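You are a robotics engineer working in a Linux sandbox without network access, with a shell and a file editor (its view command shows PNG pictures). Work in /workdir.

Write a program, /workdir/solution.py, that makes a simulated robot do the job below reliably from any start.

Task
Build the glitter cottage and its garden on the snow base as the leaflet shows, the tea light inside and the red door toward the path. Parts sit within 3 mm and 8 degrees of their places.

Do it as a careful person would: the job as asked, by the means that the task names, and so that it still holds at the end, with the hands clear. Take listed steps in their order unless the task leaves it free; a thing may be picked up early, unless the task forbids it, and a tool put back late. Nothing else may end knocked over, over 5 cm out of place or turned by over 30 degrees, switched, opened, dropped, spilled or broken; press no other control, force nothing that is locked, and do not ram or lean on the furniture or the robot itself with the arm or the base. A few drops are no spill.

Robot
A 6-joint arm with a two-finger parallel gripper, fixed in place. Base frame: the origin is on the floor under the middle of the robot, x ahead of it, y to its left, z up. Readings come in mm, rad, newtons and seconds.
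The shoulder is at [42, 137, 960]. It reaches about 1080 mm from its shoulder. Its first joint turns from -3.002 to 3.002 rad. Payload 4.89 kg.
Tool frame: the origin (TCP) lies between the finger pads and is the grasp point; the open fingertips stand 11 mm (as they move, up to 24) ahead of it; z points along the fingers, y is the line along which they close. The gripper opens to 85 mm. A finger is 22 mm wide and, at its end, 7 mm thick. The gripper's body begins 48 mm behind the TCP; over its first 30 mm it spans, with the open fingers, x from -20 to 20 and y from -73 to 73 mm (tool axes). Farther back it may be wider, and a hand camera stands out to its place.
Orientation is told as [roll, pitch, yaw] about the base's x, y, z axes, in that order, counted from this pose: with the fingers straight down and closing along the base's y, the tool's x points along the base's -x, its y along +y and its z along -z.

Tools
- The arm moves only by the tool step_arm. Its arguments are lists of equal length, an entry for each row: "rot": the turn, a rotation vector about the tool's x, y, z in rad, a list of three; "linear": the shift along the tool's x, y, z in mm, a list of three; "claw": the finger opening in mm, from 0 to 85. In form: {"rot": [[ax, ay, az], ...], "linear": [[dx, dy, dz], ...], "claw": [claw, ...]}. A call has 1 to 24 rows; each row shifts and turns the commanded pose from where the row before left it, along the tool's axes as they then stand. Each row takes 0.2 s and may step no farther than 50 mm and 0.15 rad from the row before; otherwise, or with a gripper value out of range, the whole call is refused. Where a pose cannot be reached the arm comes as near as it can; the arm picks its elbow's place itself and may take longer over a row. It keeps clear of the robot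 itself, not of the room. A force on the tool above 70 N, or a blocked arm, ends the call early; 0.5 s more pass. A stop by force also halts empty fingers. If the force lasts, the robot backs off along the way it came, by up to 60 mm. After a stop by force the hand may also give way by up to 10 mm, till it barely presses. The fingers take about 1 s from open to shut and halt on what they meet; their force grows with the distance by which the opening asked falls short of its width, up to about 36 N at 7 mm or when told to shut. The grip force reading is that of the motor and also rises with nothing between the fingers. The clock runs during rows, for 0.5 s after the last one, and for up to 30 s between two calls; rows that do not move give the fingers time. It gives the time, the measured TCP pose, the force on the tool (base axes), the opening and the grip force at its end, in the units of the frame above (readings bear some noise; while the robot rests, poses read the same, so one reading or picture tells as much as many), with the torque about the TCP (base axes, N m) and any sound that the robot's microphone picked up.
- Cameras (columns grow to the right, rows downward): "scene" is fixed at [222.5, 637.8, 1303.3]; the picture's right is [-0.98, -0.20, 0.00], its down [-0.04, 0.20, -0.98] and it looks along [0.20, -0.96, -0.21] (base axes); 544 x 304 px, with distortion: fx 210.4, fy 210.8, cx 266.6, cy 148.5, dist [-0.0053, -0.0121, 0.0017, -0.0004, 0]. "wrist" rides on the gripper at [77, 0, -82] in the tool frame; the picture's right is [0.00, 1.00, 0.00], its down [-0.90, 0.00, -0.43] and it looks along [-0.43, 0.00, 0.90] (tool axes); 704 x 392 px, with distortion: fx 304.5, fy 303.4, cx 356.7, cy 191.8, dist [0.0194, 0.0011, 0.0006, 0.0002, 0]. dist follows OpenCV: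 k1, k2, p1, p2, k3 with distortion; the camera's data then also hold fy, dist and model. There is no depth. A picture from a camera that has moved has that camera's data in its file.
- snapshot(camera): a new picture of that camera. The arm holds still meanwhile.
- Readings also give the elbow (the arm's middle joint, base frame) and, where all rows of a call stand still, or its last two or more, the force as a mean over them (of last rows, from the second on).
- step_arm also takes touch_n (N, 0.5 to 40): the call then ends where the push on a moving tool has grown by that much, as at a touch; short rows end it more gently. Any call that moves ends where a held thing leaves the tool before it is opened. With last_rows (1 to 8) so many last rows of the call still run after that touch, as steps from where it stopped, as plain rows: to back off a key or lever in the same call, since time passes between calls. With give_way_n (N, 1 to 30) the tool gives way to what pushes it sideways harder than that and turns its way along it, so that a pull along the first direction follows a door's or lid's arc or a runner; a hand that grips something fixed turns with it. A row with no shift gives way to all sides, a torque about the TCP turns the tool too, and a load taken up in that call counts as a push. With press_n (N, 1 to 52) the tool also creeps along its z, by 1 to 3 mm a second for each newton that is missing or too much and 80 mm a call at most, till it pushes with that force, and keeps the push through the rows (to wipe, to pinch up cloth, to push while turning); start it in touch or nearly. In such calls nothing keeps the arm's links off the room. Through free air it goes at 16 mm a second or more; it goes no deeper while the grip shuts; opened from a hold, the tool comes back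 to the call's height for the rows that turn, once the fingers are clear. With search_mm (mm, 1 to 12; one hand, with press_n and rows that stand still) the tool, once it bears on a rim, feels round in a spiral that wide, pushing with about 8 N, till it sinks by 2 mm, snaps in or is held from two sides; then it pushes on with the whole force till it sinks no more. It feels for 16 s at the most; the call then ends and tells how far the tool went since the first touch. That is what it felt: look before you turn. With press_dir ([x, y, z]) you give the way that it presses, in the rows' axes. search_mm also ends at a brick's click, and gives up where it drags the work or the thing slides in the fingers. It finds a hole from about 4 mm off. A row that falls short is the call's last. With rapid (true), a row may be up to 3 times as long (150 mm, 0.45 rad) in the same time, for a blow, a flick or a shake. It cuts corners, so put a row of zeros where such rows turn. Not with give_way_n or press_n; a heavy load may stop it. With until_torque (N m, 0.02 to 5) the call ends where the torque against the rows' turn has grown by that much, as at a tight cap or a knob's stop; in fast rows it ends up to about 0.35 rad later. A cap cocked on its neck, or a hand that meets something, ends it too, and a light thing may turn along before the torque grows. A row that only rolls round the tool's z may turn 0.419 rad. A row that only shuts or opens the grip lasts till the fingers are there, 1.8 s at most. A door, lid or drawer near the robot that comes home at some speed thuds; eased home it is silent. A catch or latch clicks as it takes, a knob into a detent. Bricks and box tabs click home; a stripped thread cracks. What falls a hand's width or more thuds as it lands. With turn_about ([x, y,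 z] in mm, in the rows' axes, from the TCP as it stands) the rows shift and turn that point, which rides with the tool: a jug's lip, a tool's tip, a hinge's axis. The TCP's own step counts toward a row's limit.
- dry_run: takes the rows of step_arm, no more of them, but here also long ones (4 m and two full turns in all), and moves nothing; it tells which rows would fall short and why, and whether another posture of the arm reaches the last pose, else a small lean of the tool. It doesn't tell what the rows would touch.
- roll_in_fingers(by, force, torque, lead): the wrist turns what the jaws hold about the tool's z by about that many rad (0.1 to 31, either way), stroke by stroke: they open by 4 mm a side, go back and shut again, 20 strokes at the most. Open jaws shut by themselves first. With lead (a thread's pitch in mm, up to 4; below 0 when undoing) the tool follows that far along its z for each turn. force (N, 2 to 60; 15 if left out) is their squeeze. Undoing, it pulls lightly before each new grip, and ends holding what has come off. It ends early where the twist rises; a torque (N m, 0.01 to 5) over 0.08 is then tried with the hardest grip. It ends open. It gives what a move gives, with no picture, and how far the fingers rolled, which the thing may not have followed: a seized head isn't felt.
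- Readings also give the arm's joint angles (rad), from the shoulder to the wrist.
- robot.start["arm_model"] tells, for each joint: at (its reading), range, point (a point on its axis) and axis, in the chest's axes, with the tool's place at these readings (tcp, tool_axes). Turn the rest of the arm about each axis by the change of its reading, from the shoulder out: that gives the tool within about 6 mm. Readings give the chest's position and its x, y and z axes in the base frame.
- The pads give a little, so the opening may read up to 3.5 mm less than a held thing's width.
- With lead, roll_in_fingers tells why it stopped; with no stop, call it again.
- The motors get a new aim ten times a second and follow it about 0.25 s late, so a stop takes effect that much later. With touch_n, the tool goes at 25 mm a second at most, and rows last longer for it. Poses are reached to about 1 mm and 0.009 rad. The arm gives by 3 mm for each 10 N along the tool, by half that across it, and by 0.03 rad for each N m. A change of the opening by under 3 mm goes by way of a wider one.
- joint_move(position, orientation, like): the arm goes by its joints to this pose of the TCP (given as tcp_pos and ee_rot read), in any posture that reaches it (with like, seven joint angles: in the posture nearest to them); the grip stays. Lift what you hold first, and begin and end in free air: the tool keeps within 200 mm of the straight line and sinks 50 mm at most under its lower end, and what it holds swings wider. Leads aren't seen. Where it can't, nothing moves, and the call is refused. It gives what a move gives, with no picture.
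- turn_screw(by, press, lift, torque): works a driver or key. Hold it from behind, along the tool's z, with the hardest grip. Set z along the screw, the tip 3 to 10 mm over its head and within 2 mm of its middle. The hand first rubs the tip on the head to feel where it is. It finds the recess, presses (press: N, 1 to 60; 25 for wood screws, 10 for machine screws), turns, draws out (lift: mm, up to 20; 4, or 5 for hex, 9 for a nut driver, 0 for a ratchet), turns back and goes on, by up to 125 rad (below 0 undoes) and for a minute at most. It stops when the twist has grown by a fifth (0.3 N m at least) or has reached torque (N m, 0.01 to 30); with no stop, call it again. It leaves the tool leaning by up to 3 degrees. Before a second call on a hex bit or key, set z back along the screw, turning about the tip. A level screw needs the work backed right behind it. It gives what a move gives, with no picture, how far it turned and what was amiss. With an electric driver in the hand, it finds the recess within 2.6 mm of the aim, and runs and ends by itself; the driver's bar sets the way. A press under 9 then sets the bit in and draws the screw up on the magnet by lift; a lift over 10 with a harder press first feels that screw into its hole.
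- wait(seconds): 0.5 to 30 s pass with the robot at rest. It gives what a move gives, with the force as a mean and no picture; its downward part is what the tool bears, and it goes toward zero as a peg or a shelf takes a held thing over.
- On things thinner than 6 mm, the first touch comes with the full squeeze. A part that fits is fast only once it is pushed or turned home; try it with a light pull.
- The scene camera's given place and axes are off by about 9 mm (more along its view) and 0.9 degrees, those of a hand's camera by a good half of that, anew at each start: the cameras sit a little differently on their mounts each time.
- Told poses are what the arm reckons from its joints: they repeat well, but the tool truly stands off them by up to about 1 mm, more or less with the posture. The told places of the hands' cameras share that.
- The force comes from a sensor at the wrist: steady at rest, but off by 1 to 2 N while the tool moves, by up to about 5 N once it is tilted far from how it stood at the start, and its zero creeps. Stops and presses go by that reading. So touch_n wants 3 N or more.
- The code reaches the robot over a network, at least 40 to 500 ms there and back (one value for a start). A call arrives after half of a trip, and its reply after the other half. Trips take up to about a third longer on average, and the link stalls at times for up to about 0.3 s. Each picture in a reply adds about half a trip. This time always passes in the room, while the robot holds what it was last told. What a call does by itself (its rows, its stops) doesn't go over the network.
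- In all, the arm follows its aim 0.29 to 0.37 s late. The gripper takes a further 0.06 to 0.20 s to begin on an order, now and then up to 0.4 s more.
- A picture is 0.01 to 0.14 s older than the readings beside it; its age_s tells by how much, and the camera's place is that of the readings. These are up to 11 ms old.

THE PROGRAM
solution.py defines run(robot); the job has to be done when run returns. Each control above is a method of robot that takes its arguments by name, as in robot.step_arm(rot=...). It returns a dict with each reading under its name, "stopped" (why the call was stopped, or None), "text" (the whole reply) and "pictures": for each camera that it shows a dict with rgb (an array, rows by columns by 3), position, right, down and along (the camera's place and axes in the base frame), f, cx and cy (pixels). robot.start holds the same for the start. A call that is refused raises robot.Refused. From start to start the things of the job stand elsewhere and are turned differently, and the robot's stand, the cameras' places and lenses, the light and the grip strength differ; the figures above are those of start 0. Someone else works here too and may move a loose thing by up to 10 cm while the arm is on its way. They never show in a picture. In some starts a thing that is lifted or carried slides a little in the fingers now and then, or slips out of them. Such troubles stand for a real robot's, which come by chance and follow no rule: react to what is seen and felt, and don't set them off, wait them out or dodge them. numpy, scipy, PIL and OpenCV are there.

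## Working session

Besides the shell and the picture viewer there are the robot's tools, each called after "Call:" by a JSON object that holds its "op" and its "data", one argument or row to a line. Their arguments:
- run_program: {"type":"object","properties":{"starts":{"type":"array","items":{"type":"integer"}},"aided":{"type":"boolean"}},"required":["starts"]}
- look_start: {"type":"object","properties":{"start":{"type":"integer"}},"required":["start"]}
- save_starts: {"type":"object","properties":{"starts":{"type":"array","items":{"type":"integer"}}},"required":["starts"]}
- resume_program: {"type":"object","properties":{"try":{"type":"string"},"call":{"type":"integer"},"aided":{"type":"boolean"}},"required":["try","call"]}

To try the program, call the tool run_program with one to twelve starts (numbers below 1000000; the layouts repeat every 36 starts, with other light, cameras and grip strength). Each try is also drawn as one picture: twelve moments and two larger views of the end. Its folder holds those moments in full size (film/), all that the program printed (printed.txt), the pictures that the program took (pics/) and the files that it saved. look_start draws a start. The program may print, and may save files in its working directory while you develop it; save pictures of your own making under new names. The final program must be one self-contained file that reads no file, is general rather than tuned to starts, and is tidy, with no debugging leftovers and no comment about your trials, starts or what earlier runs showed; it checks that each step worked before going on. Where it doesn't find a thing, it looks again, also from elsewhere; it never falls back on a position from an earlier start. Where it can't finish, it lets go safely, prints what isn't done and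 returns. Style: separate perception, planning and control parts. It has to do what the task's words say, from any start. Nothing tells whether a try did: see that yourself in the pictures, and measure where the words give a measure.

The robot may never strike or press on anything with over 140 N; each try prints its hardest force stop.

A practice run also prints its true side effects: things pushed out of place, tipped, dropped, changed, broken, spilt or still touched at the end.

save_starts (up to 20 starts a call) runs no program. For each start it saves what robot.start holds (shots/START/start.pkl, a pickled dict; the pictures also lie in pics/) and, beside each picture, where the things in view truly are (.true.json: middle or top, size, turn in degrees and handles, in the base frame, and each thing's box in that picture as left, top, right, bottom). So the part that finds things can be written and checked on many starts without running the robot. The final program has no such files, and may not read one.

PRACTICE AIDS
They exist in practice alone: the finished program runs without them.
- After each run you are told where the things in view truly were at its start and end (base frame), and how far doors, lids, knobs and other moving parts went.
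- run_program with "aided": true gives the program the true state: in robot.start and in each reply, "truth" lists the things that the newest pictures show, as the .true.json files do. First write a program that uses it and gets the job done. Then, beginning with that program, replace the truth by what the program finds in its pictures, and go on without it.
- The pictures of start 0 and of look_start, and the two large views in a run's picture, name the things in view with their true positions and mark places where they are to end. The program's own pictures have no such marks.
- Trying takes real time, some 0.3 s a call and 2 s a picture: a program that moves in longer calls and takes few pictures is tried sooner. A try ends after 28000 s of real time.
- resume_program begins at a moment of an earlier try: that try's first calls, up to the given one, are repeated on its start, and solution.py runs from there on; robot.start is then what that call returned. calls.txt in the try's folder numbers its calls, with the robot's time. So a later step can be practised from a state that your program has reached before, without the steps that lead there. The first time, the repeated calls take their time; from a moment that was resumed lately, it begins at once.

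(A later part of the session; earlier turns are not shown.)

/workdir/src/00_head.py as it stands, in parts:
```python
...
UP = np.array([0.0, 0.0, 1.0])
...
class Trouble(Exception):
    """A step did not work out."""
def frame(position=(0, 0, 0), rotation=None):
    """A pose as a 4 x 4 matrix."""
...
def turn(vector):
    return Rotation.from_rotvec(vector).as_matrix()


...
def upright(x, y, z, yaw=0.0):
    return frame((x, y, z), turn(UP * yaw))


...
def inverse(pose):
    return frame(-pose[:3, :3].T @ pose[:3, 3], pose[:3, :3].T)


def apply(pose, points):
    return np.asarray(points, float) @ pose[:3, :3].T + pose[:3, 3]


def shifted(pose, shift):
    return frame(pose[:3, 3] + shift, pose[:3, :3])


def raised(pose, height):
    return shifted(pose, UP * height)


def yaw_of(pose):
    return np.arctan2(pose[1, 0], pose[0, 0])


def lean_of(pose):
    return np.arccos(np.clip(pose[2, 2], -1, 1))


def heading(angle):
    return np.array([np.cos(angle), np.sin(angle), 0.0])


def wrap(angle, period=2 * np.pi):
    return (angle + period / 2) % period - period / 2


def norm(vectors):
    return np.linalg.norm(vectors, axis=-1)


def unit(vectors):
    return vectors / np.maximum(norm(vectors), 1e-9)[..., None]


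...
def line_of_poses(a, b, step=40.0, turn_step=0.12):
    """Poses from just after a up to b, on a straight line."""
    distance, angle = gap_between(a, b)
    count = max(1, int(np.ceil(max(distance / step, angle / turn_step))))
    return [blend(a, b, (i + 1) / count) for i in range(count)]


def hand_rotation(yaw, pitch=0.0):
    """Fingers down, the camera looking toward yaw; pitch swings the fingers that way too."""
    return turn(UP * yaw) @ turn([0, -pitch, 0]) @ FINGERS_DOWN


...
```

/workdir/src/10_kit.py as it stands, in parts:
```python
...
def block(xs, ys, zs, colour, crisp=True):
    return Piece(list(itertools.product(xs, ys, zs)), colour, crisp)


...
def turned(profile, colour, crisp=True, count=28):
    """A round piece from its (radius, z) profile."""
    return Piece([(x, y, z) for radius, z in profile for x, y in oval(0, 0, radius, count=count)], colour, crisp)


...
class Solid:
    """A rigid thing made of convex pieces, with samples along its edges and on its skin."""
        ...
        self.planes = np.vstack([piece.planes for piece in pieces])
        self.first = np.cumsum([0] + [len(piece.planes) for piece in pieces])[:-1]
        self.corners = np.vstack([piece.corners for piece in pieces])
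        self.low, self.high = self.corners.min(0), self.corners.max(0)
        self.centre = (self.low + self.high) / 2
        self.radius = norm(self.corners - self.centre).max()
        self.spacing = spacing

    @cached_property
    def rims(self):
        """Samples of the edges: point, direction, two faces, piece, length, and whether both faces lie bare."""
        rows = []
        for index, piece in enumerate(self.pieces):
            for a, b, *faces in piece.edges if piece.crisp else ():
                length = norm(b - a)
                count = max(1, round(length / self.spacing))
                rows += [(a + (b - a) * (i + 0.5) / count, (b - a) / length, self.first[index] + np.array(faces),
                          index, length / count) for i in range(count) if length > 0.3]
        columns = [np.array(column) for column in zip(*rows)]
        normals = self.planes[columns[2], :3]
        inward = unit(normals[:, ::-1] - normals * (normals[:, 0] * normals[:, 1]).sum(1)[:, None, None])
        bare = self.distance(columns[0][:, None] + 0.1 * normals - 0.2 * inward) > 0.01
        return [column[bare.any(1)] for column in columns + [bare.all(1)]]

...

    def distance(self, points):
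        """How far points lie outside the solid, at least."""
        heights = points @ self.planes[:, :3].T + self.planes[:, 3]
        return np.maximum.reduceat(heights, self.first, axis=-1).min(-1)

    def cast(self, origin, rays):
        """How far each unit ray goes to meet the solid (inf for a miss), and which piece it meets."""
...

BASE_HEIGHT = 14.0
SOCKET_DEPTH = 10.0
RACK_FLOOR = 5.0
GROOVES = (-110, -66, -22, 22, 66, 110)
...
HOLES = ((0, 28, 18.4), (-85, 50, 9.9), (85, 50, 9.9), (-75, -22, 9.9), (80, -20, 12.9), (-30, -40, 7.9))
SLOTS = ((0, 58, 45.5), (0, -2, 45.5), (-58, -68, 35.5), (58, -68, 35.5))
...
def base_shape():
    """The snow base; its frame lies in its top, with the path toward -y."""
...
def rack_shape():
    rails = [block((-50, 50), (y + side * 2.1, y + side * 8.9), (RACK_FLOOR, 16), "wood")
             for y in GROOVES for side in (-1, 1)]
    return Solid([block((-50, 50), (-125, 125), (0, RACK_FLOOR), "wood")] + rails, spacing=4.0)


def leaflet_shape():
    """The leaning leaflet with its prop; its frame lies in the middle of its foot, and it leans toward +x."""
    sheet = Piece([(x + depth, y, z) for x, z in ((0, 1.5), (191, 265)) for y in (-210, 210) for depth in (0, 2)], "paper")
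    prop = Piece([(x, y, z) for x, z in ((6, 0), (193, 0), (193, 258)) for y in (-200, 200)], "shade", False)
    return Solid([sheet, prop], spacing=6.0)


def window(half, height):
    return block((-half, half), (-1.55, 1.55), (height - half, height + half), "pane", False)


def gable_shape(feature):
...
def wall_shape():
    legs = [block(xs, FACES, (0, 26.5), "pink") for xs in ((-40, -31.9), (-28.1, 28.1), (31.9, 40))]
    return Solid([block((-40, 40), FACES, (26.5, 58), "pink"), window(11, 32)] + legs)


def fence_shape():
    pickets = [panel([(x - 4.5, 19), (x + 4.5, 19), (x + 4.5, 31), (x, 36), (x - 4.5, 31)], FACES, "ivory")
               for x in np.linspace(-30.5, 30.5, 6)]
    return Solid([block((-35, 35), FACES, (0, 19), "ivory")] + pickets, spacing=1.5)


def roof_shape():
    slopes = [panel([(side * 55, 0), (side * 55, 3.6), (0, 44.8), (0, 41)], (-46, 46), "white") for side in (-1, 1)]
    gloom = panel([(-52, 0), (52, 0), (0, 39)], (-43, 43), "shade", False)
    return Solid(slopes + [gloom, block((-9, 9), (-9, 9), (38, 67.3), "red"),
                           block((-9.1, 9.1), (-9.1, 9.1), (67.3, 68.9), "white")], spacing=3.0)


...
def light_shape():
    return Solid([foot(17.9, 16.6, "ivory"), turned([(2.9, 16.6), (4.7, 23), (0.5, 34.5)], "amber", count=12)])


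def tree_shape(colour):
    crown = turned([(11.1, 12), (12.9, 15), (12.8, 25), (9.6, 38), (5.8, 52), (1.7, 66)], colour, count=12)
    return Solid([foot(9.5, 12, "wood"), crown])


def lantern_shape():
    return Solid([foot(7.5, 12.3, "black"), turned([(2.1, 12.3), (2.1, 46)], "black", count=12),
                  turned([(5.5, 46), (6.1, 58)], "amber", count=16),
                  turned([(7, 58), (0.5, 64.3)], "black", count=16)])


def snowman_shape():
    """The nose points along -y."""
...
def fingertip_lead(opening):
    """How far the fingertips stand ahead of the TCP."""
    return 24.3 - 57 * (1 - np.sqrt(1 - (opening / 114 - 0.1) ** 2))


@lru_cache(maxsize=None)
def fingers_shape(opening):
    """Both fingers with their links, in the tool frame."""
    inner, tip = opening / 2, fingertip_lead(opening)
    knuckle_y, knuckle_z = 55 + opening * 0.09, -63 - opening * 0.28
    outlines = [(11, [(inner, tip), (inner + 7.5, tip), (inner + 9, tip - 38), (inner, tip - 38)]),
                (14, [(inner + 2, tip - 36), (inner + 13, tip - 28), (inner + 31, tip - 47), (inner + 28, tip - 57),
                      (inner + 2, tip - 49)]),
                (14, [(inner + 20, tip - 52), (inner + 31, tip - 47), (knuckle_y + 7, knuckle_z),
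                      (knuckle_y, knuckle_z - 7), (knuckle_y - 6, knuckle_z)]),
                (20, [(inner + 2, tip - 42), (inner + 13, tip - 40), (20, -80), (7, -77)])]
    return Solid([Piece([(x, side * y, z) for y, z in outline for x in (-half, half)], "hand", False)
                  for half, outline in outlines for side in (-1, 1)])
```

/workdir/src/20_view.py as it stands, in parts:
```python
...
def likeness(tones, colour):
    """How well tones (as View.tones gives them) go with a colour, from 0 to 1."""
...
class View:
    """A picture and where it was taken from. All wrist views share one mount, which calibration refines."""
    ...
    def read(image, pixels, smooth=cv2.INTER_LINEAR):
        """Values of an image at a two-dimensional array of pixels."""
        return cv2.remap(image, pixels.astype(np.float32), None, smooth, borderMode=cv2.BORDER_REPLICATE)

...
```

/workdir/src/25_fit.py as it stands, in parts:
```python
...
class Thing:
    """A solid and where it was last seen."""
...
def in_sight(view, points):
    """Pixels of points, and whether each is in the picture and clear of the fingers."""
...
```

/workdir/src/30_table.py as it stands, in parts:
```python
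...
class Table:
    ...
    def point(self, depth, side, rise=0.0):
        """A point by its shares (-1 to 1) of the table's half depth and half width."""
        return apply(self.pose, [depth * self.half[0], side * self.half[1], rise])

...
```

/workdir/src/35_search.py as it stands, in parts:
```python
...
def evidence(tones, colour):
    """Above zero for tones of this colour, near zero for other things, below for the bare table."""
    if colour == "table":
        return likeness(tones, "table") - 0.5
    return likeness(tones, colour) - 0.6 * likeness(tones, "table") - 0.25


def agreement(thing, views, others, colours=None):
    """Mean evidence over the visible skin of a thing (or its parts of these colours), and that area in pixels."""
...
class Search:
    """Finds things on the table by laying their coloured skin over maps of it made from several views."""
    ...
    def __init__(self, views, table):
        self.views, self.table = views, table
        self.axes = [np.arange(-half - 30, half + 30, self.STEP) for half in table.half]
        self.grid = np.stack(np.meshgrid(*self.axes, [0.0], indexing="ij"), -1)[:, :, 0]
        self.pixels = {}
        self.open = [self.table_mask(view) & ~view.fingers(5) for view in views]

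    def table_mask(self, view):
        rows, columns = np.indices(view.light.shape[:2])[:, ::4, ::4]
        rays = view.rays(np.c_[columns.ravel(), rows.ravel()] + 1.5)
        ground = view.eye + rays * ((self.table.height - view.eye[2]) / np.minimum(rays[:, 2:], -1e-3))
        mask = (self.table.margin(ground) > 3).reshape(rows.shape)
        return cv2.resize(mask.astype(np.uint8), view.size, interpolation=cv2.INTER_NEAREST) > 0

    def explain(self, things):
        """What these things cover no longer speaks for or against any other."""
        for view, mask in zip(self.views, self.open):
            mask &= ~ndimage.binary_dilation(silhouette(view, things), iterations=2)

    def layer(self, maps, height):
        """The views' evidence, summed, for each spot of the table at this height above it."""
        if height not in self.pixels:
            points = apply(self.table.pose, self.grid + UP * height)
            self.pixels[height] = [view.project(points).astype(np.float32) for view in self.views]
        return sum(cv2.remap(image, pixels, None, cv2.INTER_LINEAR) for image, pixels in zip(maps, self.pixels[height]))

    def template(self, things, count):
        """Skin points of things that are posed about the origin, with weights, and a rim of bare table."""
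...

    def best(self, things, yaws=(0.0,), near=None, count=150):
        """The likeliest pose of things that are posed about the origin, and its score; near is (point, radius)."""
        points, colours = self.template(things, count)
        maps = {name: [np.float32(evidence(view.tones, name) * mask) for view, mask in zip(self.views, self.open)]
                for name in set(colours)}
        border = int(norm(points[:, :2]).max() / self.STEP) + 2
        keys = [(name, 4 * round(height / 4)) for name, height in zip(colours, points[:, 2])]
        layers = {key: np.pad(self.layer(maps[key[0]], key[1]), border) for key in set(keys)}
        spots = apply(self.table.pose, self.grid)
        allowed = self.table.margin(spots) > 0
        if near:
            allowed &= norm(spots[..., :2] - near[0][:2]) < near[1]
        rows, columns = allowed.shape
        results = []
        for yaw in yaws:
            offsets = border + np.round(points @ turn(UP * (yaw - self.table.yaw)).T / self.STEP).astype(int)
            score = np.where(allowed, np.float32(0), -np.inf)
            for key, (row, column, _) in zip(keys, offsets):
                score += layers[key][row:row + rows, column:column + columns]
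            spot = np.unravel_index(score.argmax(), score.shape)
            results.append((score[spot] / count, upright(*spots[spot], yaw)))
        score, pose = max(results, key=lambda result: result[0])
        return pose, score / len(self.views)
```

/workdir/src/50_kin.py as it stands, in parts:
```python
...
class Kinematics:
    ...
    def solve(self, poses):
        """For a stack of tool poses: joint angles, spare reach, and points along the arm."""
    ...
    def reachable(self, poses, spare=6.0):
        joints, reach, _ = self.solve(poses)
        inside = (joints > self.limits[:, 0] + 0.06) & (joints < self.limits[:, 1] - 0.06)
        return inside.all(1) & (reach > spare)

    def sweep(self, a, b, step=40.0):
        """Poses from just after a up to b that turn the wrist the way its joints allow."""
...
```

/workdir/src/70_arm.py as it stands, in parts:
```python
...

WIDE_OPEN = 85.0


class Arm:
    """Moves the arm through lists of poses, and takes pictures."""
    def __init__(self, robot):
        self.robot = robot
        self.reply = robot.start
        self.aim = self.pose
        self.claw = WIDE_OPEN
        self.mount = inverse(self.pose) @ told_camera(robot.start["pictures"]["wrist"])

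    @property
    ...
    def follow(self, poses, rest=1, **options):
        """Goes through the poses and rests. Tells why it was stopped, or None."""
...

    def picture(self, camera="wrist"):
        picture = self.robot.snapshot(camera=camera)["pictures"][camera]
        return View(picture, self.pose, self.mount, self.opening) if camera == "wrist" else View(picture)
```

```bash
cd /workdir; python - <<'EOF'
s=open('src/10_kit.py').read()
def rep(a,b):
    global s
    assert a in s,a
    s=s.replace(a,b)
rep('''    def distance(self''','''    @cached_property
    def probes(self):
        """Points a few mm apart on the edges, to test for collisions."""
        points = np.vstack([np.linspace(a, b, int(norm(b - a) / 4) + 2) for piece in self.pieces
                            for a, b, *_ in piece.edges])
        return points[np.unique(np.round(points / max(4, self.radius / 14)), axis=0, return_index=True)[1]]

    def distance(self''')
s+='''

@lru_cache(maxsize=None)
def hand_shape(opening):
    """The gripper with its camera, in the tool frame."""
    return Solid(fingers_shape(opening).pieces + [
        turned([(38, -150), (38, -82)], "hand", count=12), block((-30, 30), (-38, 38), (-82, -62), "hand"),
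        block((60, 102), (-22, 22), (-120, -72), "hand"), block((30, 90), (-15, 15), (-148, -105), "hand"),
        block((-64, -30), (-24, 24), (-118, -68), "hand")])


@dataclass(frozen=True)
class Kind:
    """A kind of part. The pads touch it around the height hold, and reach on beyond that by bite."""
    name: str
    solid: Solid
    width: float
    hold: float
    bite: float
    sides: int = 0      # from how many directions it is gripped; 0 for any
    alike: int = 0      # in how many turns it looks the same; 0 for all

    @property
    def flat(self):
        return self.sides == 2

    @property
    def ajar(self):
        """The opening at which the fingers pass over it."""
        return round(self.width + 13)

    def grip(self, yaw, pitch):
        """The hand's pose in the part's frame."""
        rotation = hand_rotation(yaw, pitch)
        return frame(UP * self.hold - rotation[:, 2] * (fingertip_lead(self.width) - self.bite), rotation)


DOOR = block((-11, 11), (-3.5, -1.4), (10, 50), "red", False)
TEA_LIGHT = Kind("tea light", light_shape(), 36, 13.8, 2.6)
DOOR_GABLE = Kind("door gable", gable_shape(DOOR), 3, 84, 14, sides=2, alike=1)
WINDOW_GABLE = Kind("window gable", gable_shape(window(10, 42)), 3, 84, 14, sides=2, alike=2)
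SIDE_WALL = Kind("side wall", wall_shape(), 3, 48, 10, sides=2, alike=2)
ROOF = Kind("roof", roof_shape(), 18, 58, 9, sides=4, alike=2)
GREEN_TREE = Kind("green tree", tree_shape("fir"), 25, 20, 6.5)
CREAM_TREE = Kind("cream tree", tree_shape("straw"), 25, 20, 6.5)
LANTERN = Kind("lantern", lantern_shape(), 13, 55, 8)
SNOWMAN = Kind("snowman", snowman_shape(), 27, 19.7, 6.5, alike=1)
FENCE = Kind("fence", fence_shape(), 3, 26, 10, sides=2, alike=2)


@dataclass(frozen=True, eq=False)
class Seat:
    """Where a part ends, in the base's frame, and how far it travels down in its guides to get there."""
    kind: Kind
    pose: np.ndarray
    depth: float = SOCKET_DEPTH


def socket(kind, place):
    return Seat(kind, upright(*place[:2], -SOCKET_DEPTH))


LEAFLET_ORDER = (
    socket(TEA_LIGHT, HOLES[0]), socket(WINDOW_GABLE, SLOTS[0]), socket(DOOR_GABLE, SLOTS[1]),
    Seat(SIDE_WALL, upright(-35, 28, 0, np.pi / 2), 39), Seat(SIDE_WALL, upright(35, 28, 0, np.pi / 2), 39),
    Seat(ROOF, upright(0, 28, 49), 0),
    socket(GREEN_TREE, HOLES[1]), socket(GREEN_TREE, HOLES[2]), socket(CREAM_TREE, HOLES[3]),
    socket(LANTERN, HOLES[5]), socket(SNOWMAN, HOLES[4]), socket(FENCE, SLOTS[2]), socket(FENCE, SLOTS[3]))
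'''
open('src/10_kit.py','w').write(s)

s=open('src/35_search.py').read()
rep("(self.table.margin(ground) > 3)","(self.table.margin(ground) > 8)")
rep('''for view in views]

    def table_mask''','''for view in views]
        self.spots = apply(table.pose, self.grid)
        self.free = table.margin(self.spots) > 0

    def table_mask''')
rep('''iterations=2)
''','''iterations=2)
        for thing in things:
            local = apply(inverse(thing.pose), self.spots)[..., :2]
            if lean_of(thing.pose) < 0.2:
                self.free &= ((local < thing.solid.low[:2]) | (local > thing.solid.high[:2])).any(-1)
''')
a=s.index("    def best(")
s=s[:a]+'''    def candidates(self, things, yaws=(0.0,), count=150):
        """Yields poses on the table for things that are posed about the origin, the likeliest first."""
        points, colours = self.template(things, count)
        maps = {name: [np.float32(evidence(view.tones, name) * mask) for view, mask in zip(self.views, self.open)]
                for name in set(colours)}
        border = int(norm(points[:, :2]).max() / self.STEP) + 2
        keys = [(name, 4 * round(height / 4)) for name, height in zip(colours, points[:, 2])]
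        layers = {key: np.pad(self.layer(maps[key[0]], key[1]), border) for key in set(keys)}
        rows, columns = self.free.shape
        scores = np.zeros((len(yaws), rows, columns), np.float32)
        for score, yaw in zip(scores, yaws):
            offsets = border + np.round(points @ turn(UP * (yaw - self.table.yaw)).T / self.STEP).astype(int)
            for key, (row, column, _) in zip(keys, offsets):
                score += layers[key][row:row + rows, column:column + columns]
        best = np.where(self.free, scores.max(0), -np.inf)
        while best.max() > 0:
            spot = np.unravel_index(best.argmax(), best.shape)
            yield upright(*self.spots[spot], yaws[scores[:, spot[0], spot[1]].argmax()])
            best[norm(self.spots - self.spots[spot]) < 14] = -np.inf
'''
open('src/35_search.py','w').write(s)
EOF
cat > src/40_scene.py <<'EOF'


# =============================================================================
# Perception: what is where
# =============================================================================

ROUND_ON_TABLE = (4, 4, 0.4, 0.002, 0.002, 0.001)
FLAT_ON_TABLE = (4, 4, 0.4, 0.002, 0.002, 0.05)
IN_GROOVE = (4, 1.2, 0.4, 0.03, 0.003, 0.015)


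@dataclass(eq=False)
class Part(Thing):
    """A part of the kit. It is loose, stands on the rack or base, or is held."""
    kind: Kind = None
    holder: Thing = None
    seat: Seat = None

    @property
    def spread(self):
        return IN_GROOVE if self.kind.flat else FLAT_ON_TABLE if self.kind.sides else ROUND_ON_TABLE


def turns(count, span=2 * np.pi):
    return np.arange(count) * span / count


class Scene:
    """The table and all that is on it, as last seen."""

    def __init__(self):
        self.table = None
        self.base = Thing("snow base", base_shape())
        self.rack = Thing("rack", rack_shape())
        self.leaflet = Thing("leaflet", leaflet_shape())
        self.parts = [Part(seat.kind.name, seat.kind.solid, kind=seat.kind) for seat in LEAFLET_ORDER]

    def things(self, *but):
        return [thing for thing in [self.base, self.rack, self.leaflet] + self.parts
                if thing.pose is not None and thing not in but]

    def riders(self, holder):
        return [part for part in self.parts if part.holder is holder]

    def move(self, thing, pose):
        """Notes a thing's new pose; what stands on it goes along."""
        for part in self.riders(thing):
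            part.pose = pose @ inverse(thing.pose) @ part.pose
        thing.pose = pose

    def assembly(self, thing, lift=0.0):
        """A thing and its riders, posed about the origin."""
        origin = frame(UP * lift)
        return [thing.at(origin)] + [part.at(origin @ inverse(thing.pose) @ part.pose) for part in self.riders(thing)]

    def fit_at(self, thing, pose, views, spread, reach):
        """Fits a thing from a guessed pose, with its riders along."""
        riders = self.riders(thing)
        others = self.things(thing, *riders) + [part.at(pose @ inverse(thing.pose) @ part.pose) for part in riders]
        return fit(thing.at(pose), views, others, spread, reach)

    def find_base(self, search, rise=0.5):
        guesses = search.candidates(self.assembly(self.base, BASE_HEIGHT), turns(72), 300)
        for guess in itertools.islice(guesses, 2):
            fits = [self.fit_at(self.base, guess @ upright(0, 0, BASE_HEIGHT, yaw), search.views,
                                (10, 10, rise, 0.002, 0.002, 0.1), 10) for yaw in turns(2)]
            best = max(fits, key=lambda result: result.support)
            note("base", [round(f.support, 2) for f in fits], best.pose[:3, 3])  #DBG
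            if best.support > 0.65:
                self.move(self.base, best.pose)
                return True
        return False

    def find_leaflet(self, search):
        yaws = self.table.yaw + np.linspace(-0.6, 0.6, 25)
        for guess in itertools.islice(search.candidates([self.leaflet.at(np.eye(4))], yaws), 1):
            self.leaflet.pose = self.fit_at(self.leaflet, guess, search.views, (8, 8, 1, 0.002, 0.01, 0.05), 12).pose
            note("leaflet", self.leaflet.pose[:3, 3], agreement(self.leaflet, search.views, self.things()))  #DBG
            return agreement(self.leaflet, search.views, self.things())[0] > 0.2
        return False

    def find_rack(self, search):
        yaws = turns(72) if self.riders(self.rack) else turns(36, np.pi) + self.table.yaw - np.pi
        for guess in itertools.islice(search.candidates(self.assembly(self.rack), yaws), 1):
            slips = (0,) if self.riders(self.rack) else (-16, -8, 0, 8, 16)
            fits = [self.fit_at(self.rack, guess @ frame((0, slip, 0)), search.views[:3], FLAT_ON_TABLE, 6)
                    for slip in slips]
            note("rack", [round(f.support, 2) for f in fits])  #DBG
            self.move(self.rack, max(fits, key=lambda result: result.support).pose)
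            return True
        return False

    def find_plates(self, views):
        """Tells which plate stands in which groove of the rack."""
        for groove in GROOVES:
            place = self.rack.pose @ frame((0, groove, RACK_FLOOR))
            if any(norm(part.pose[:3, 3] - place[:3, 3]) < 20 for part in self.riders(self.rack)):
                continue
            missing = {part.kind: part for part in self.parts if part.kind.flat and part.pose is None}
            guesses = [(part, place @ upright(0, 0, 0, yaw))
                       for part in missing.values() for yaw in turns(2 // part.kind.alike)]
            merits = [np.prod(agreement(part.at(pose), views, self.things()))
                      + 4 * np.prod(agreement(part.at(pose), views, self.things(), ["red", "pane"]))
                      for part, pose in guesses]
            if guesses and max(merits) > 0:
                part, pose = guesses[np.argmax(merits)]
                result = self.fit_at(part, pose, views, IN_GROOVE, 5)
                note("groove", groove, part.name, np.round(merits), result.support)  #DBG
                if result.support > 0.45:
                    part.pose, part.holder = result.pose, self.rack

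    def find_loose(self, part, search):
        best, floor = None, 0.75
        for guess in itertools.islice(search.candidates([part.at(np.eye(4))], turns(24, np.pi) if part.kind.sides else [0]), 4):
            result = self.fit_at(part, guess, search.views, part.spread, 5)
            match, area = agreement(part.at(result.pose), search.views, self.things())
            merit = result.support + min(match, 0.3)
            note("  loose", part.name, result.pose[:2, 3], result.support, match, area)  #DBG
            if merit > floor and match > 0.05 and area > 100:
                best, floor = result.pose, merit
            if floor > 1.05:
                break
        part.pose = best

    def find_all(self, views, held=None):
        """Finds everything afresh, but for what is held. Tells whether the large things were all there."""
        for part in self.parts:
            if part.holder is None and part is not held:
                part.pose = None
        search = Search(views, self.table)
        search.hide(held)
        whole = True
        for thing, find in ((self.base, self.find_base), (self.leaflet, self.find_leaflet), (self.rack, self.find_rack)):
            whole &= find(search)
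            if thing is self.rack and thing.pose is not None:
                self.find_plates(views)
            if thing.pose is not None:
                search.explain([thing] + self.riders(thing))
        for kind in (ROOF, TEA_LIGHT, SNOWMAN, CREAM_TREE, GREEN_TREE, LANTERN):
            for part in self.parts:
                if part.kind is kind and part.pose is None:
                    self.find_loose(part, search)
                    search.explain([part] if part.pose is not None else [])
        return whole

    def gone(self, view, *but):
        """The things that are not where the view should show them."""
        missed = []
        for thing in self.things(*but):
            match, area = agreement(thing, [view], self.things())
            if area > 250 and match < -0.1:
                note("gone", thing.name, match, area)  #DBG
                missed.append(thing)
        return missed

    def find_nose(self, snowman, views):
        """Turns the snowman's pose to where the pictures show its nose; tells how sure that is."""
        yaws = turns(120)
        nose = np.array([(0, -reach, 37) for reach in (11.5, 12.5, 13.5, 14.5)])
        points = np.vstack([apply(snowman.pose @ upright(0, 0, 0, yaw), nose) for yaw in yaws])
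        score = np.zeros(len(points))
        for view in views:
            pixels, clear = in_sight(view, points)
            distance = norm(points - view.eye)
            depth, _, colour = cast(self.things(), view.eye, unit(points - view.eye))
            clear &= (depth > distance) | (colour == "carrot")
            tones = view.read(view.tones, pixels[None])[0]
            score += clear * (likeness(tones, "carrot") - 0.1) * (view.focal[0] / distance) ** 2
        score = ndimage.gaussian_filter1d(score.reshape(len(yaws), -1).mean(1), 1.5, mode="wrap")
        snowman.pose = snowman.pose @ upright(0, 0, 0, yaws[score.argmax()])
        note("nose", np.degrees(yaw_of(snowman.pose)), score.max())  #DBG
        return score.max()
EOF
python - <<'EOF'
s=open('/workdir/src/40_scene.py').read()
s=s.replace("        search.hide(held)\n","")
open('/workdir/src/40_scene.py','w').write(s)
EOF
cat > src/55_plan.py <<'EOF'


@dataclass
class Transfer:
    """How a part gets to a pose: the hand's pose in the part's frame, and what it costs."""
    part: Part
    grip: np.ndarray
    goal: np.ndarray
    cost: float


class Planner:
    """Chooses grips, viewpoints and ways that the arm can reach and that keep clear of everything."""

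    AMPLE = 25.0

    def __init__(self, kinematics, scene):
        self.kinematics, self.scene = kinematics, scene

    def arm_spheres(self, poses):
        """Centres of spheres of 50 mm radius that cover the wrist and the forearm."""
        links = self.kinematics.solve(poses)[2]
        centre, wrist, elbow, tool = links["centre"], links["wrist"], links["elbow"], poses[:, :3, 2]
        corner = centre - self.kinematics.wrist_link * links["link"]
        return np.stack([centre + 60 * tool, centre, centre - 25 * tool, (centre + corner) / 2, corner,
                         corner - 25 * links["link"], (corner + wrist) / 2, wrist, wrist - 25 * links["lateral"]]
                        + [wrist + share * (elbow - wrist) for share in (0.15, 0.3, 0.5, 0.75, 1)], 1)

    def wall_room(self, points):
        """Distance from the walls, which stand at the table's back and at its end away from the rack."""
        table, rack = self.scene.table, self.scene.rack
        local = apply(inverse(table.pose), points)
        side = 1 if rack.pose is None else np.sign(apply(inverse(table.pose), rack.pose[:3, 3])[1])
        return np.minimum(table.half[0] - local[..., 0], table.half[1] + side * local[..., 1]) - 4

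    def room(self, poses, bodies, obstacles):
        """For each pose of the hand, how near the arm and the bodies on it (solid, pose in hand) come to anything."""
        poses = np.asarray(poses).reshape(-1, 4, 4)
        spheres = self.arm_spheres(poses)
        room = np.minimum(self.AMPLE, self.wall_room(spheres).min(1) - 50)
        for thing in obstacles:
            near = norm(spheres - thing.centre) < thing.solid.radius + 50 + self.AMPLE
            if near.any():
                np.minimum.at(room, near.nonzero()[0], thing.solid.distance(apply(inverse(thing.pose), spheres[near])) - 50)
        for solid, place in bodies:
            placed = poses @ place
            corners = solid.corners @ placed[:, :3, :3].transpose(0, 2, 1) + placed[:, None, :3, 3]
            room = np.minimum(room, self.wall_room(corners).min(1))
            room = np.minimum(room, 3 * (corners[..., 2].min(1) - self.scene.table.height))
            low, high = corners.min(1) - self.AMPLE, corners.max(1) + self.AMPLE
            for thing in obstacles:
                probes = apply(thing.pose, thing.solid.probes)
                near = (low < probes.max(0)).all(1) & (high > probes.min(0)).all(1) & (room > 0)
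                for index in near.nonzero()[0]:
                    inside = probes[((probes > low[index]) & (probes < high[index])).all(1)]
                    room[index] = min(room[index],
                                      solid.distance(apply(inverse(placed[index]), inside)).min(initial=self.AMPLE),
                                      thing.solid.distance(apply(inverse(thing.pose), corners[index])).min())
        return room

    def bodies(self, opening, held=None):
        """The hand, and the held part as (part, its pose in the hand)."""
        return [(hand_shape(round(opening)), np.eye(4))] + ([(held[0].solid, held[1])] if held else [])

    def passable(self, poses, bodies, obstacles, margin):
        if not self.kinematics.reachable(poses, 3).all():
            return False
        turning = abs(np.diff(self.kinematics.solve(poses)[0], axis=0))
        return turning.max(initial=0) < 1 and self.room(poses, bodies, obstacles).min() > margin

    def exits(self, pose, bodies, obstacles):
        """Yields ways from a pose up to where the hand passes over all the parts."""
        lowest = min(apply(pose @ place, solid.corners)[:, 2].min() for solid, place in bodies)
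        tops = [apply(part.pose, part.solid.corners)[:, 2].max() for part in obstacles if isinstance(part, Part)]
        needed = max(0.0, max(tops, default=self.scene.table.height + 105) + 22 - lowest)
        margin = min(8, self.room(pose, bodies, obstacles)[0] - 2)
        inward = unit((self.kinematics.origin - pose[:3, 3]) * [1, 1, 0])
        middle = unit((self.scene.table.point(-1.3, 0) - pose[:3, 3]) * [1, 1, 0])
        pulls = [0 * UP] + [way * length for length in (30, 70, 130, 220) for way in (inward, middle)]
        for extra, pull in itertools.product((0, 70), pulls):
            for share in (0.7, 0.35, 0.0) if pull.any() and needed else (0.0,):
                bend, end = raised(pose, share * needed), shifted(pose, UP * (needed + extra) + pull)
                way = [pose] + (line_of_poses(pose, bend, 20) if share else []) + line_of_poses(bend, end, 20)
                if self.passable(way, bodies, obstacles, margin):
                    yield way
                    break

    def route(self, start, goal, opening, held=None):
        """Poses that lead from start to goal over the top of everything."""
        bodies, obstacles = self.bodies(opening, held), self.scene.things(*([held[0]] if held else []))
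        outs, ins = (self.exits(pose, bodies, obstacles) for pose in (start, goal))
        ways_out, ways_in = [], []
        for _ in range(14):
            ways_out += itertools.islice(outs, 1)
            ways_in += itertools.islice(ins, 1)
            pairs = [(out, back) for out in ways_out[-1:] for back in ways_in] + [
                (out, back) for out in ways_out[:-1] for back in ways_in[-1:]]
            for out, back in pairs:
                crossing = self.kinematics.sweep(out[-1], back[-1])
                margin = min(15, self.room([out[-1], back[-1]], bodies, obstacles).min() - 1)
                if self.passable(crossing, bodies, obstacles, margin):
                    return out[1:] + crossing + back[-2::-1]
        raise Trouble("no clear way for the arm")

    def viewpoints(self, target, distances, tilts, mount, opening=WIDE_OPEN, held=None, headroom=0.0):
        """Reachable, clear poses of the hand from which the camera looks at a target."""
        poses = []
        for distance, tilt, azimuth, roll in itertools.product(distances, tilts, turns(12), turns(8)):
            sight = heading(azimuth + self.scene.table.yaw) * np.sin(tilt) - UP * np.cos(tilt)
            rotation = turn(sight * roll) @ hand_rotation(azimuth + self.scene.table.yaw, tilt - CAMERA_SLANT)
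            if rotation[2, 2] < -0.62:
                poses.append(frame(target - sight * distance - rotation @ mount[:3, 3], rotation))
        poses = np.array(poses)
        poses = poses[self.comfortable(poses, 15)]
        bodies = self.bodies(opening, held)
        lowest = np.min([(poses @ place)[:, 2, :3] @ solid.corners.T + (poses @ place)[:, 2, 3:]
                         for solid, place in bodies[:1]], axis=(0, 2))
        poses = poses[lowest > self.scene.table.height + headroom]
        return poses[self.room(poses, bodies, self.scene.things(*([held[0]] if held else []))) >= self.AMPLE]

    def overlook(self, eye, target, mount):
        """The hand's pose with the camera at eye, or as near to it as the arm gets, looking at the target."""
        for _ in range(30):
            sight = target - eye
            yaw = self.scene.table.yaw + np.clip(wrap(np.arctan2(sight[1], sight[0]) - self.scene.table.yaw), -0.6, 0.6)
            rotation = hand_rotation(yaw, np.arctan2(sight @ heading(yaw), -sight[2]) - CAMERA_SLANT)
            pose = frame(eye - rotation @ mount[:3, 3], rotation)
            if self.comfortable(pose, 15)[0]:
                break
            eye = eye + 15 * unit((self.kinematics.origin - eye) * [1, 1, 0.3])
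        return pose

    def comfortable(self, poses, spare=5.0):
        """Whether poses are reached with something to spare in every joint."""
        joints = self.kinematics.solve(poses)[0]
        return self.kinematics.reachable(poses, spare) & (abs(joints[:, 5]) < 2.85) & (abs(joints[:, 4] - np.pi / 2) < 1.1)

    def strain(self, hands, rises, opening, obstacles):
        """For poses of the hand, and the lifts above them: a cost for tight reach and room; inf where it fails."""
        hands = np.asarray(hands)
        cost = np.zeros(len(hands))
        for rise in rises:
            poses = hands + frame(UP * rise) - np.eye(4)
            cost[~self.comfortable(poses)] = np.inf
            live = np.isfinite(cost)
            if live.any():
                room = self.room(poses[live], self.bodies(opening), obstacles)
                spare = self.kinematics.solve(poses[live])[1]
                cost[live] = np.maximum(cost[live], np.where(
                    room > 2.5, 8 / np.maximum(room, 1) + 3 / spare, np.inf))
        return cost

    def transfers(self, part, goals, pitches, depth, ignore=()):
        """For each pitch, the cheapest way to take the part from where it is to one of the goals, if any."""
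        kind, obstacles = part.kind, self.scene.things(part, *ignore)
        yaws = turns(kind.sides or 24)
        if kind is SNOWMAN:
            yaws = yaws[abs(np.cos(yaws)) < 0.9]
        lift = 25 if kind.flat else 15
        for pitch in pitches:
            grips = np.array([kind.grip(yaw, pitch) for yaw in yaws])
            picking = self.strain(part.pose @ grips, (0, lift, 50), kind.ajar, obstacles)
            if not np.isfinite(picking).any():
                continue
            hands = np.array([goal @ grips for goal in goals])
            placing = self.strain(hands.reshape(-1, 4, 4), (0, depth + 30), kind.ajar - 4, obstacles).reshape(len(goals), -1)
            rolls = self.kinematics.solve(part.pose @ grips)[0][:, 5]
            place_rolls = self.kinematics.solve(hands)[0][:, 5].reshape(len(goals), -1)
            if kind.alike:
                costs = picking + placing + 0.03 * abs(place_rolls - rolls)
                goal, grip = np.unravel_index(costs.argmin(), costs.shape)
                best = Transfer(part, grips[grip], goals[goal], costs.min())
            else:
                costs = picking + placing[..., None] + 0.03 * abs(place_rolls[..., None] - rolls)
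                goal, end, grip = np.unravel_index(costs.argmin(), costs.shape)
                best = Transfer(part, grips[grip], goals[goal] @ upright(0, 0, 0, yaws[end] - yaws[grip]), costs.min())
            if np.isfinite(best.cost):
                best.cost += 1.5 * abs(pitch) + 2 * max(0, -pitch)
                yield best

    def seating(self, part, seat):
        """The cheapest way to take a part straight to its seat, or None."""
        goals = [self.scene.base.pose @ seat.pose @ upright(0, 0, 0, yaw) for yaw in turns(part.kind.alike or 1)]
        pitches = (0, 8, 16) if part.kind is TEA_LIGHT else (0, 10, -10, 20, 30)
        if part.kind.flat:
            pitches += (-20, -30, 40, -40)
        ignore = [self.scene.base] if part.kind is TEA_LIGHT else []
        return min(self.transfers(part, goals, np.radians(pitches), seat.depth, ignore),
                   key=lambda transfer: transfer.cost, default=None)
EOF
python - <<'EOF'
s=open('/workdir/src/70_arm.py').read()
s=s.replace("WIDE_OPEN = 85.0\n\n\n","")
s=s.replace("        self.claw = WIDE_OPEN\n","        self.claw = WIDE_OPEN\n        self.view = None\n")
a=s.index("    def picture")
s=s[:a]+'''    def shift(self, shift, step=20.0, **options):
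        return self.follow(line_of_poses(self.aim, shifted(self.aim, shift), step), **options)

    def correct(self, goal, step=20.0, **options):
        """Goes straight to a goal, allowing for how far the arm now stands off its aim."""
        aim = frame(self.aim[:3, 3] + goal[:3, 3] - self.pose[:3, 3], goal[:3, :3] @ self.pose[:3, :3].T @ self.aim[:3, :3])
        return self.follow(line_of_poses(self.aim, aim, step), **options)

    def settle(self, point, goal, tolerance, headroom=0.0):
        """Brings a point of the tool over a goal, more finely than the arm's smallest step.

        A correction of less than a millimetre is ignored by the arm, but after a small detour along
        one axis it lands anew on that axis. tolerance is a matrix that maps errors (x, y) to a size of 1.
        """
        bias = np.zeros((2, 2))
        for attempt in range(24):
            error = (apply(self.pose, point) - goal)[:2]
            if norm(tolerance @ error) < 1 + attempt / 20:
                break
            radial = unit(self.pose[:2, 3])
            axes = np.array([radial, [-radial[1], radial[0]]])
            parts = axes @ error
            axis = np.argmax(norm(axes @ tolerance.T) * abs(parts))
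            bias[axis] += 1
            way = np.r_[axes[axis], 0]
            end = shifted(self.aim, -way * parts[axis] / (1 if abs(parts[axis]) > 0.8 else 1 + bias[axis, 0] / 2))
            detour = shifted(end, way * (3 + 0.37 * (attempt % 5)))
            self.follow([detour, detour, end], rest=1)
        note("   settled", attempt, error)  #DBG

    def grip(self, claw):
        self.claw = float(np.clip(claw, 0, WIDE_OPEN))
        self.follow([], rest=3)

    def picture(self):
        picture = self.robot.snapshot(camera="wrist")["pictures"]["wrist"]
        self.view = View(picture, self.pose, self.mount, self.opening, self.view)
        return self.view
'''
open('/workdir/src/70_arm.py','w').write(s)
s=open('/workdir/src/10_kit.py').read()
s=s.replace("BASE_HEIGHT = 14.0","WIDE_OPEN = 85.0\nCAMERA_SLANT = 0.443\nBASE_HEIGHT = 14.0")
open('/workdir/src/10_kit.py','w').write(s)
EOF
ls runs/010_start1/pics; cat runs/010_start1/calls.txt | head -8
```

```text
000_scene.json
000_scene.png
000_wrist.json
000_wrist.png
002_wrist.json
002_wrist.png
005_wrist.json
005_wrist.png
007_wrist.json
007_wrist.png
009_wrist.json
009_wrist.png
011_wrist.json
011_wrist.png
012_wrist.json
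012_wrist.png
013_wrist.json
013_wrist.png
015_wrist.json
015_wrist.png
018_wrist.json
018_wrist.png
1 3.0 s step_arm
2 3.2 s snapshot
3 5.9 s step_arm
4 6.1 s snapshot
5 7.8 s step_arm
6 8.0 s snapshot
7 10.6 s step_arm
8 10.9 s snapshot
```

```bash
cd /workdir; ls -la src dev; wc -l src/*; tail -50 src/70_arm.py
```

```text
dev:
total 92
drwxr-xr-x 2 agent agent 4096 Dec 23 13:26 .
drwxr-xr-x 9 agent agent 4096 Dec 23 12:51 ..
-rw-r--r-- 1 agent agent 4959 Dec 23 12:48 ba0.py
-rw-r--r-- 1 agent agent 1329 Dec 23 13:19 col0.py
-rw-r--r-- 1 agent agent 3149 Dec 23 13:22 common.py
-rw-r--r-- 1 agent agent 1566 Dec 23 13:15 exp_survey.py
-rw-r--r-- 1 agent agent 1393 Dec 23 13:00 fine.py
-rw-r--r-- 1 agent agent  532 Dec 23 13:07 fine2.py
-rw-r--r-- 1 agent agent  626 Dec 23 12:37 lay.py
-rw-r--r-- 1 agent agent 1901 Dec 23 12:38 lib0.py
-rw-r--r-- 1 agent agent 2011 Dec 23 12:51 lib1.py
-rw-r--r-- 1 agent agent 1950 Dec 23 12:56 meas.py
-rw-r--r-- 1 agent agent  774 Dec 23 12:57 meas2.py
-rw-r--r-- 1 agent agent 1680 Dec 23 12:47 ortho.py
-rw-r--r-- 1 agent agent  825 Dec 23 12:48 poses.pkl
-rw-r--r-- 1 agent agent 1453 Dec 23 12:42 reach.py
-rw-r--r-- 1 agent agent 1669 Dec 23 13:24 shapefit.py
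-rw-r--r-- 1 agent agent 1065 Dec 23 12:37 sheet.py
-rw-r--r-- 1 agent agent 1698 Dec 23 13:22 t1.py
-rw-r--r-- 1 agent agent 3790 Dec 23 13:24 t2.py
-rw-r--r-- 1 agent agent 2037 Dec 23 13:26 t3.py
-rw-r--r-- 1 agent agent  596 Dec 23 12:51 tk.py

src:
total 92
drwxr-xr-x 2 agent agent  4096 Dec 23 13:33 .
drwxr-xr-x 9 agent agent  4096 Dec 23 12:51 ..
-rw-r--r-- 1 agent agent  3188 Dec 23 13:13 00_head.py
-rw-r--r-- 1 agent agent 14503 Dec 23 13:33 10_kit.py
-rw-r--r-- 1 agent agent  5394 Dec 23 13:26 20_view.py
-rw-r--r-- 1 agent agent  8943 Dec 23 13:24 25_fit.py
-rw-r--r-- 1 agent agent  2064 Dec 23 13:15 30_table.py
-rw-r--r-- 1 agent agent  6840 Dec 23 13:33 35_search.py
-rw-r--r-- 1 agent agent  8456 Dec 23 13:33 40_scene.py
-rw-r--r-- 1 agent agent  3859 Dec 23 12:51 50_kin.py
-rw-r--r-- 1 agent agent 11155 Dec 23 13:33 55_plan.py
-rw-r--r-- 1 agent agent  3651 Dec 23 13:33 70_arm.py
  124 src/00_head.py
  312 src/10_kit.py
  114 src/20_view.py
  178 src/25_fit.py
   53 src/30_table.py
  123 src/35_search.py
  171 src/40_scene.py
   70 src/50_kin.py
  189 src/55_plan.py
   82 src/70_arm.py
 1416 total
        for first in range(0, len(poses), 24):
            batch = poses[first:first + 24]
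            rows = np.array([as_six(inverse(a) @ b) for a, b in zip([self.aim] + batch, batch)])
            self.reply = self.robot.step_arm(rot=rows[:, 3:].tolist(), linear=rows[:, :3].tolist(),
                                             claw=[self.claw] * len(batch), **options)
            distance, angle = gap_between(batch[-1], self.pose)
            astray = distance > 10 or angle > 0.06
            self.aim = self.pose if self.reply["stopped"] or astray else batch[-1]
            if self.reply["stopped"] or astray:
                return self.reply["stopped"] or "the arm fell short"
        return None

    def shift(self, shift, step=20.0, **options):
        return self.follow(line_of_poses(self.aim, shifted(self.aim, shift), step), **options)

    def correct(self, goal, step=20.0, **options):
        """Goes straight to a goal, allowing for how far the arm now stands off its aim."""
        aim = frame(self.aim[:3, 3] + goal[:3, 3] - self.pose[:3, 3], goal[:3, :3] @ self.pose[:3, :3].T @ self.aim[:3, :3])
        return self.follow(line_of_poses(self.aim, aim, step), **options)

    def settle(self, point, goal, tolerance, headroom=0.0):
        """Brings a point of the tool over a goal, more finely than the arm's smallest step.

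        A correction of less than a millimetre is ignored by the arm, but after a small detour along
        one axis it lands anew on that axis. tolerance is a matrix that maps errors (x, y) to a size of 1.
        """
        bias = np.zeros((2, 2))
        for attempt in range(24):
            error = (apply(self.pose, point) - goal)[:2]
            if norm(tolerance @ error) < 1 + attempt / 20:
                break
            radial = unit(self.pose[:2, 3])
            axes = np.array([radial, [-radial[1], radial[0]]])
            parts = axes @ error
            axis = np.argmax(norm(axes @ tolerance.T) * abs(parts))
            bias[axis] += 1
            way = np.r_[axes[axis], 0]
            end = shifted(self.aim, -way * parts[axis] / (1 if abs(parts[axis]) > 0.8 else 1 + bias[axis, 0] / 2))
            detour = shifted(end, way * (3 + 0.37 * (attempt % 5)))
            self.follow([detour, detour, end], rest=1)
        note("   settled", attempt, error)  #DBG

    def grip(self, claw):
        self.claw = float(np.clip(claw, 0, WIDE_OPEN))
        self.follow([], rest=3)

    def picture(self):
        picture = self.robot.snapshot(camera="wrist")["pictures"]["wrist"]
        self.view = View(picture, self.pose, self.mount, self.opening, self.view)
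        return self.view
```

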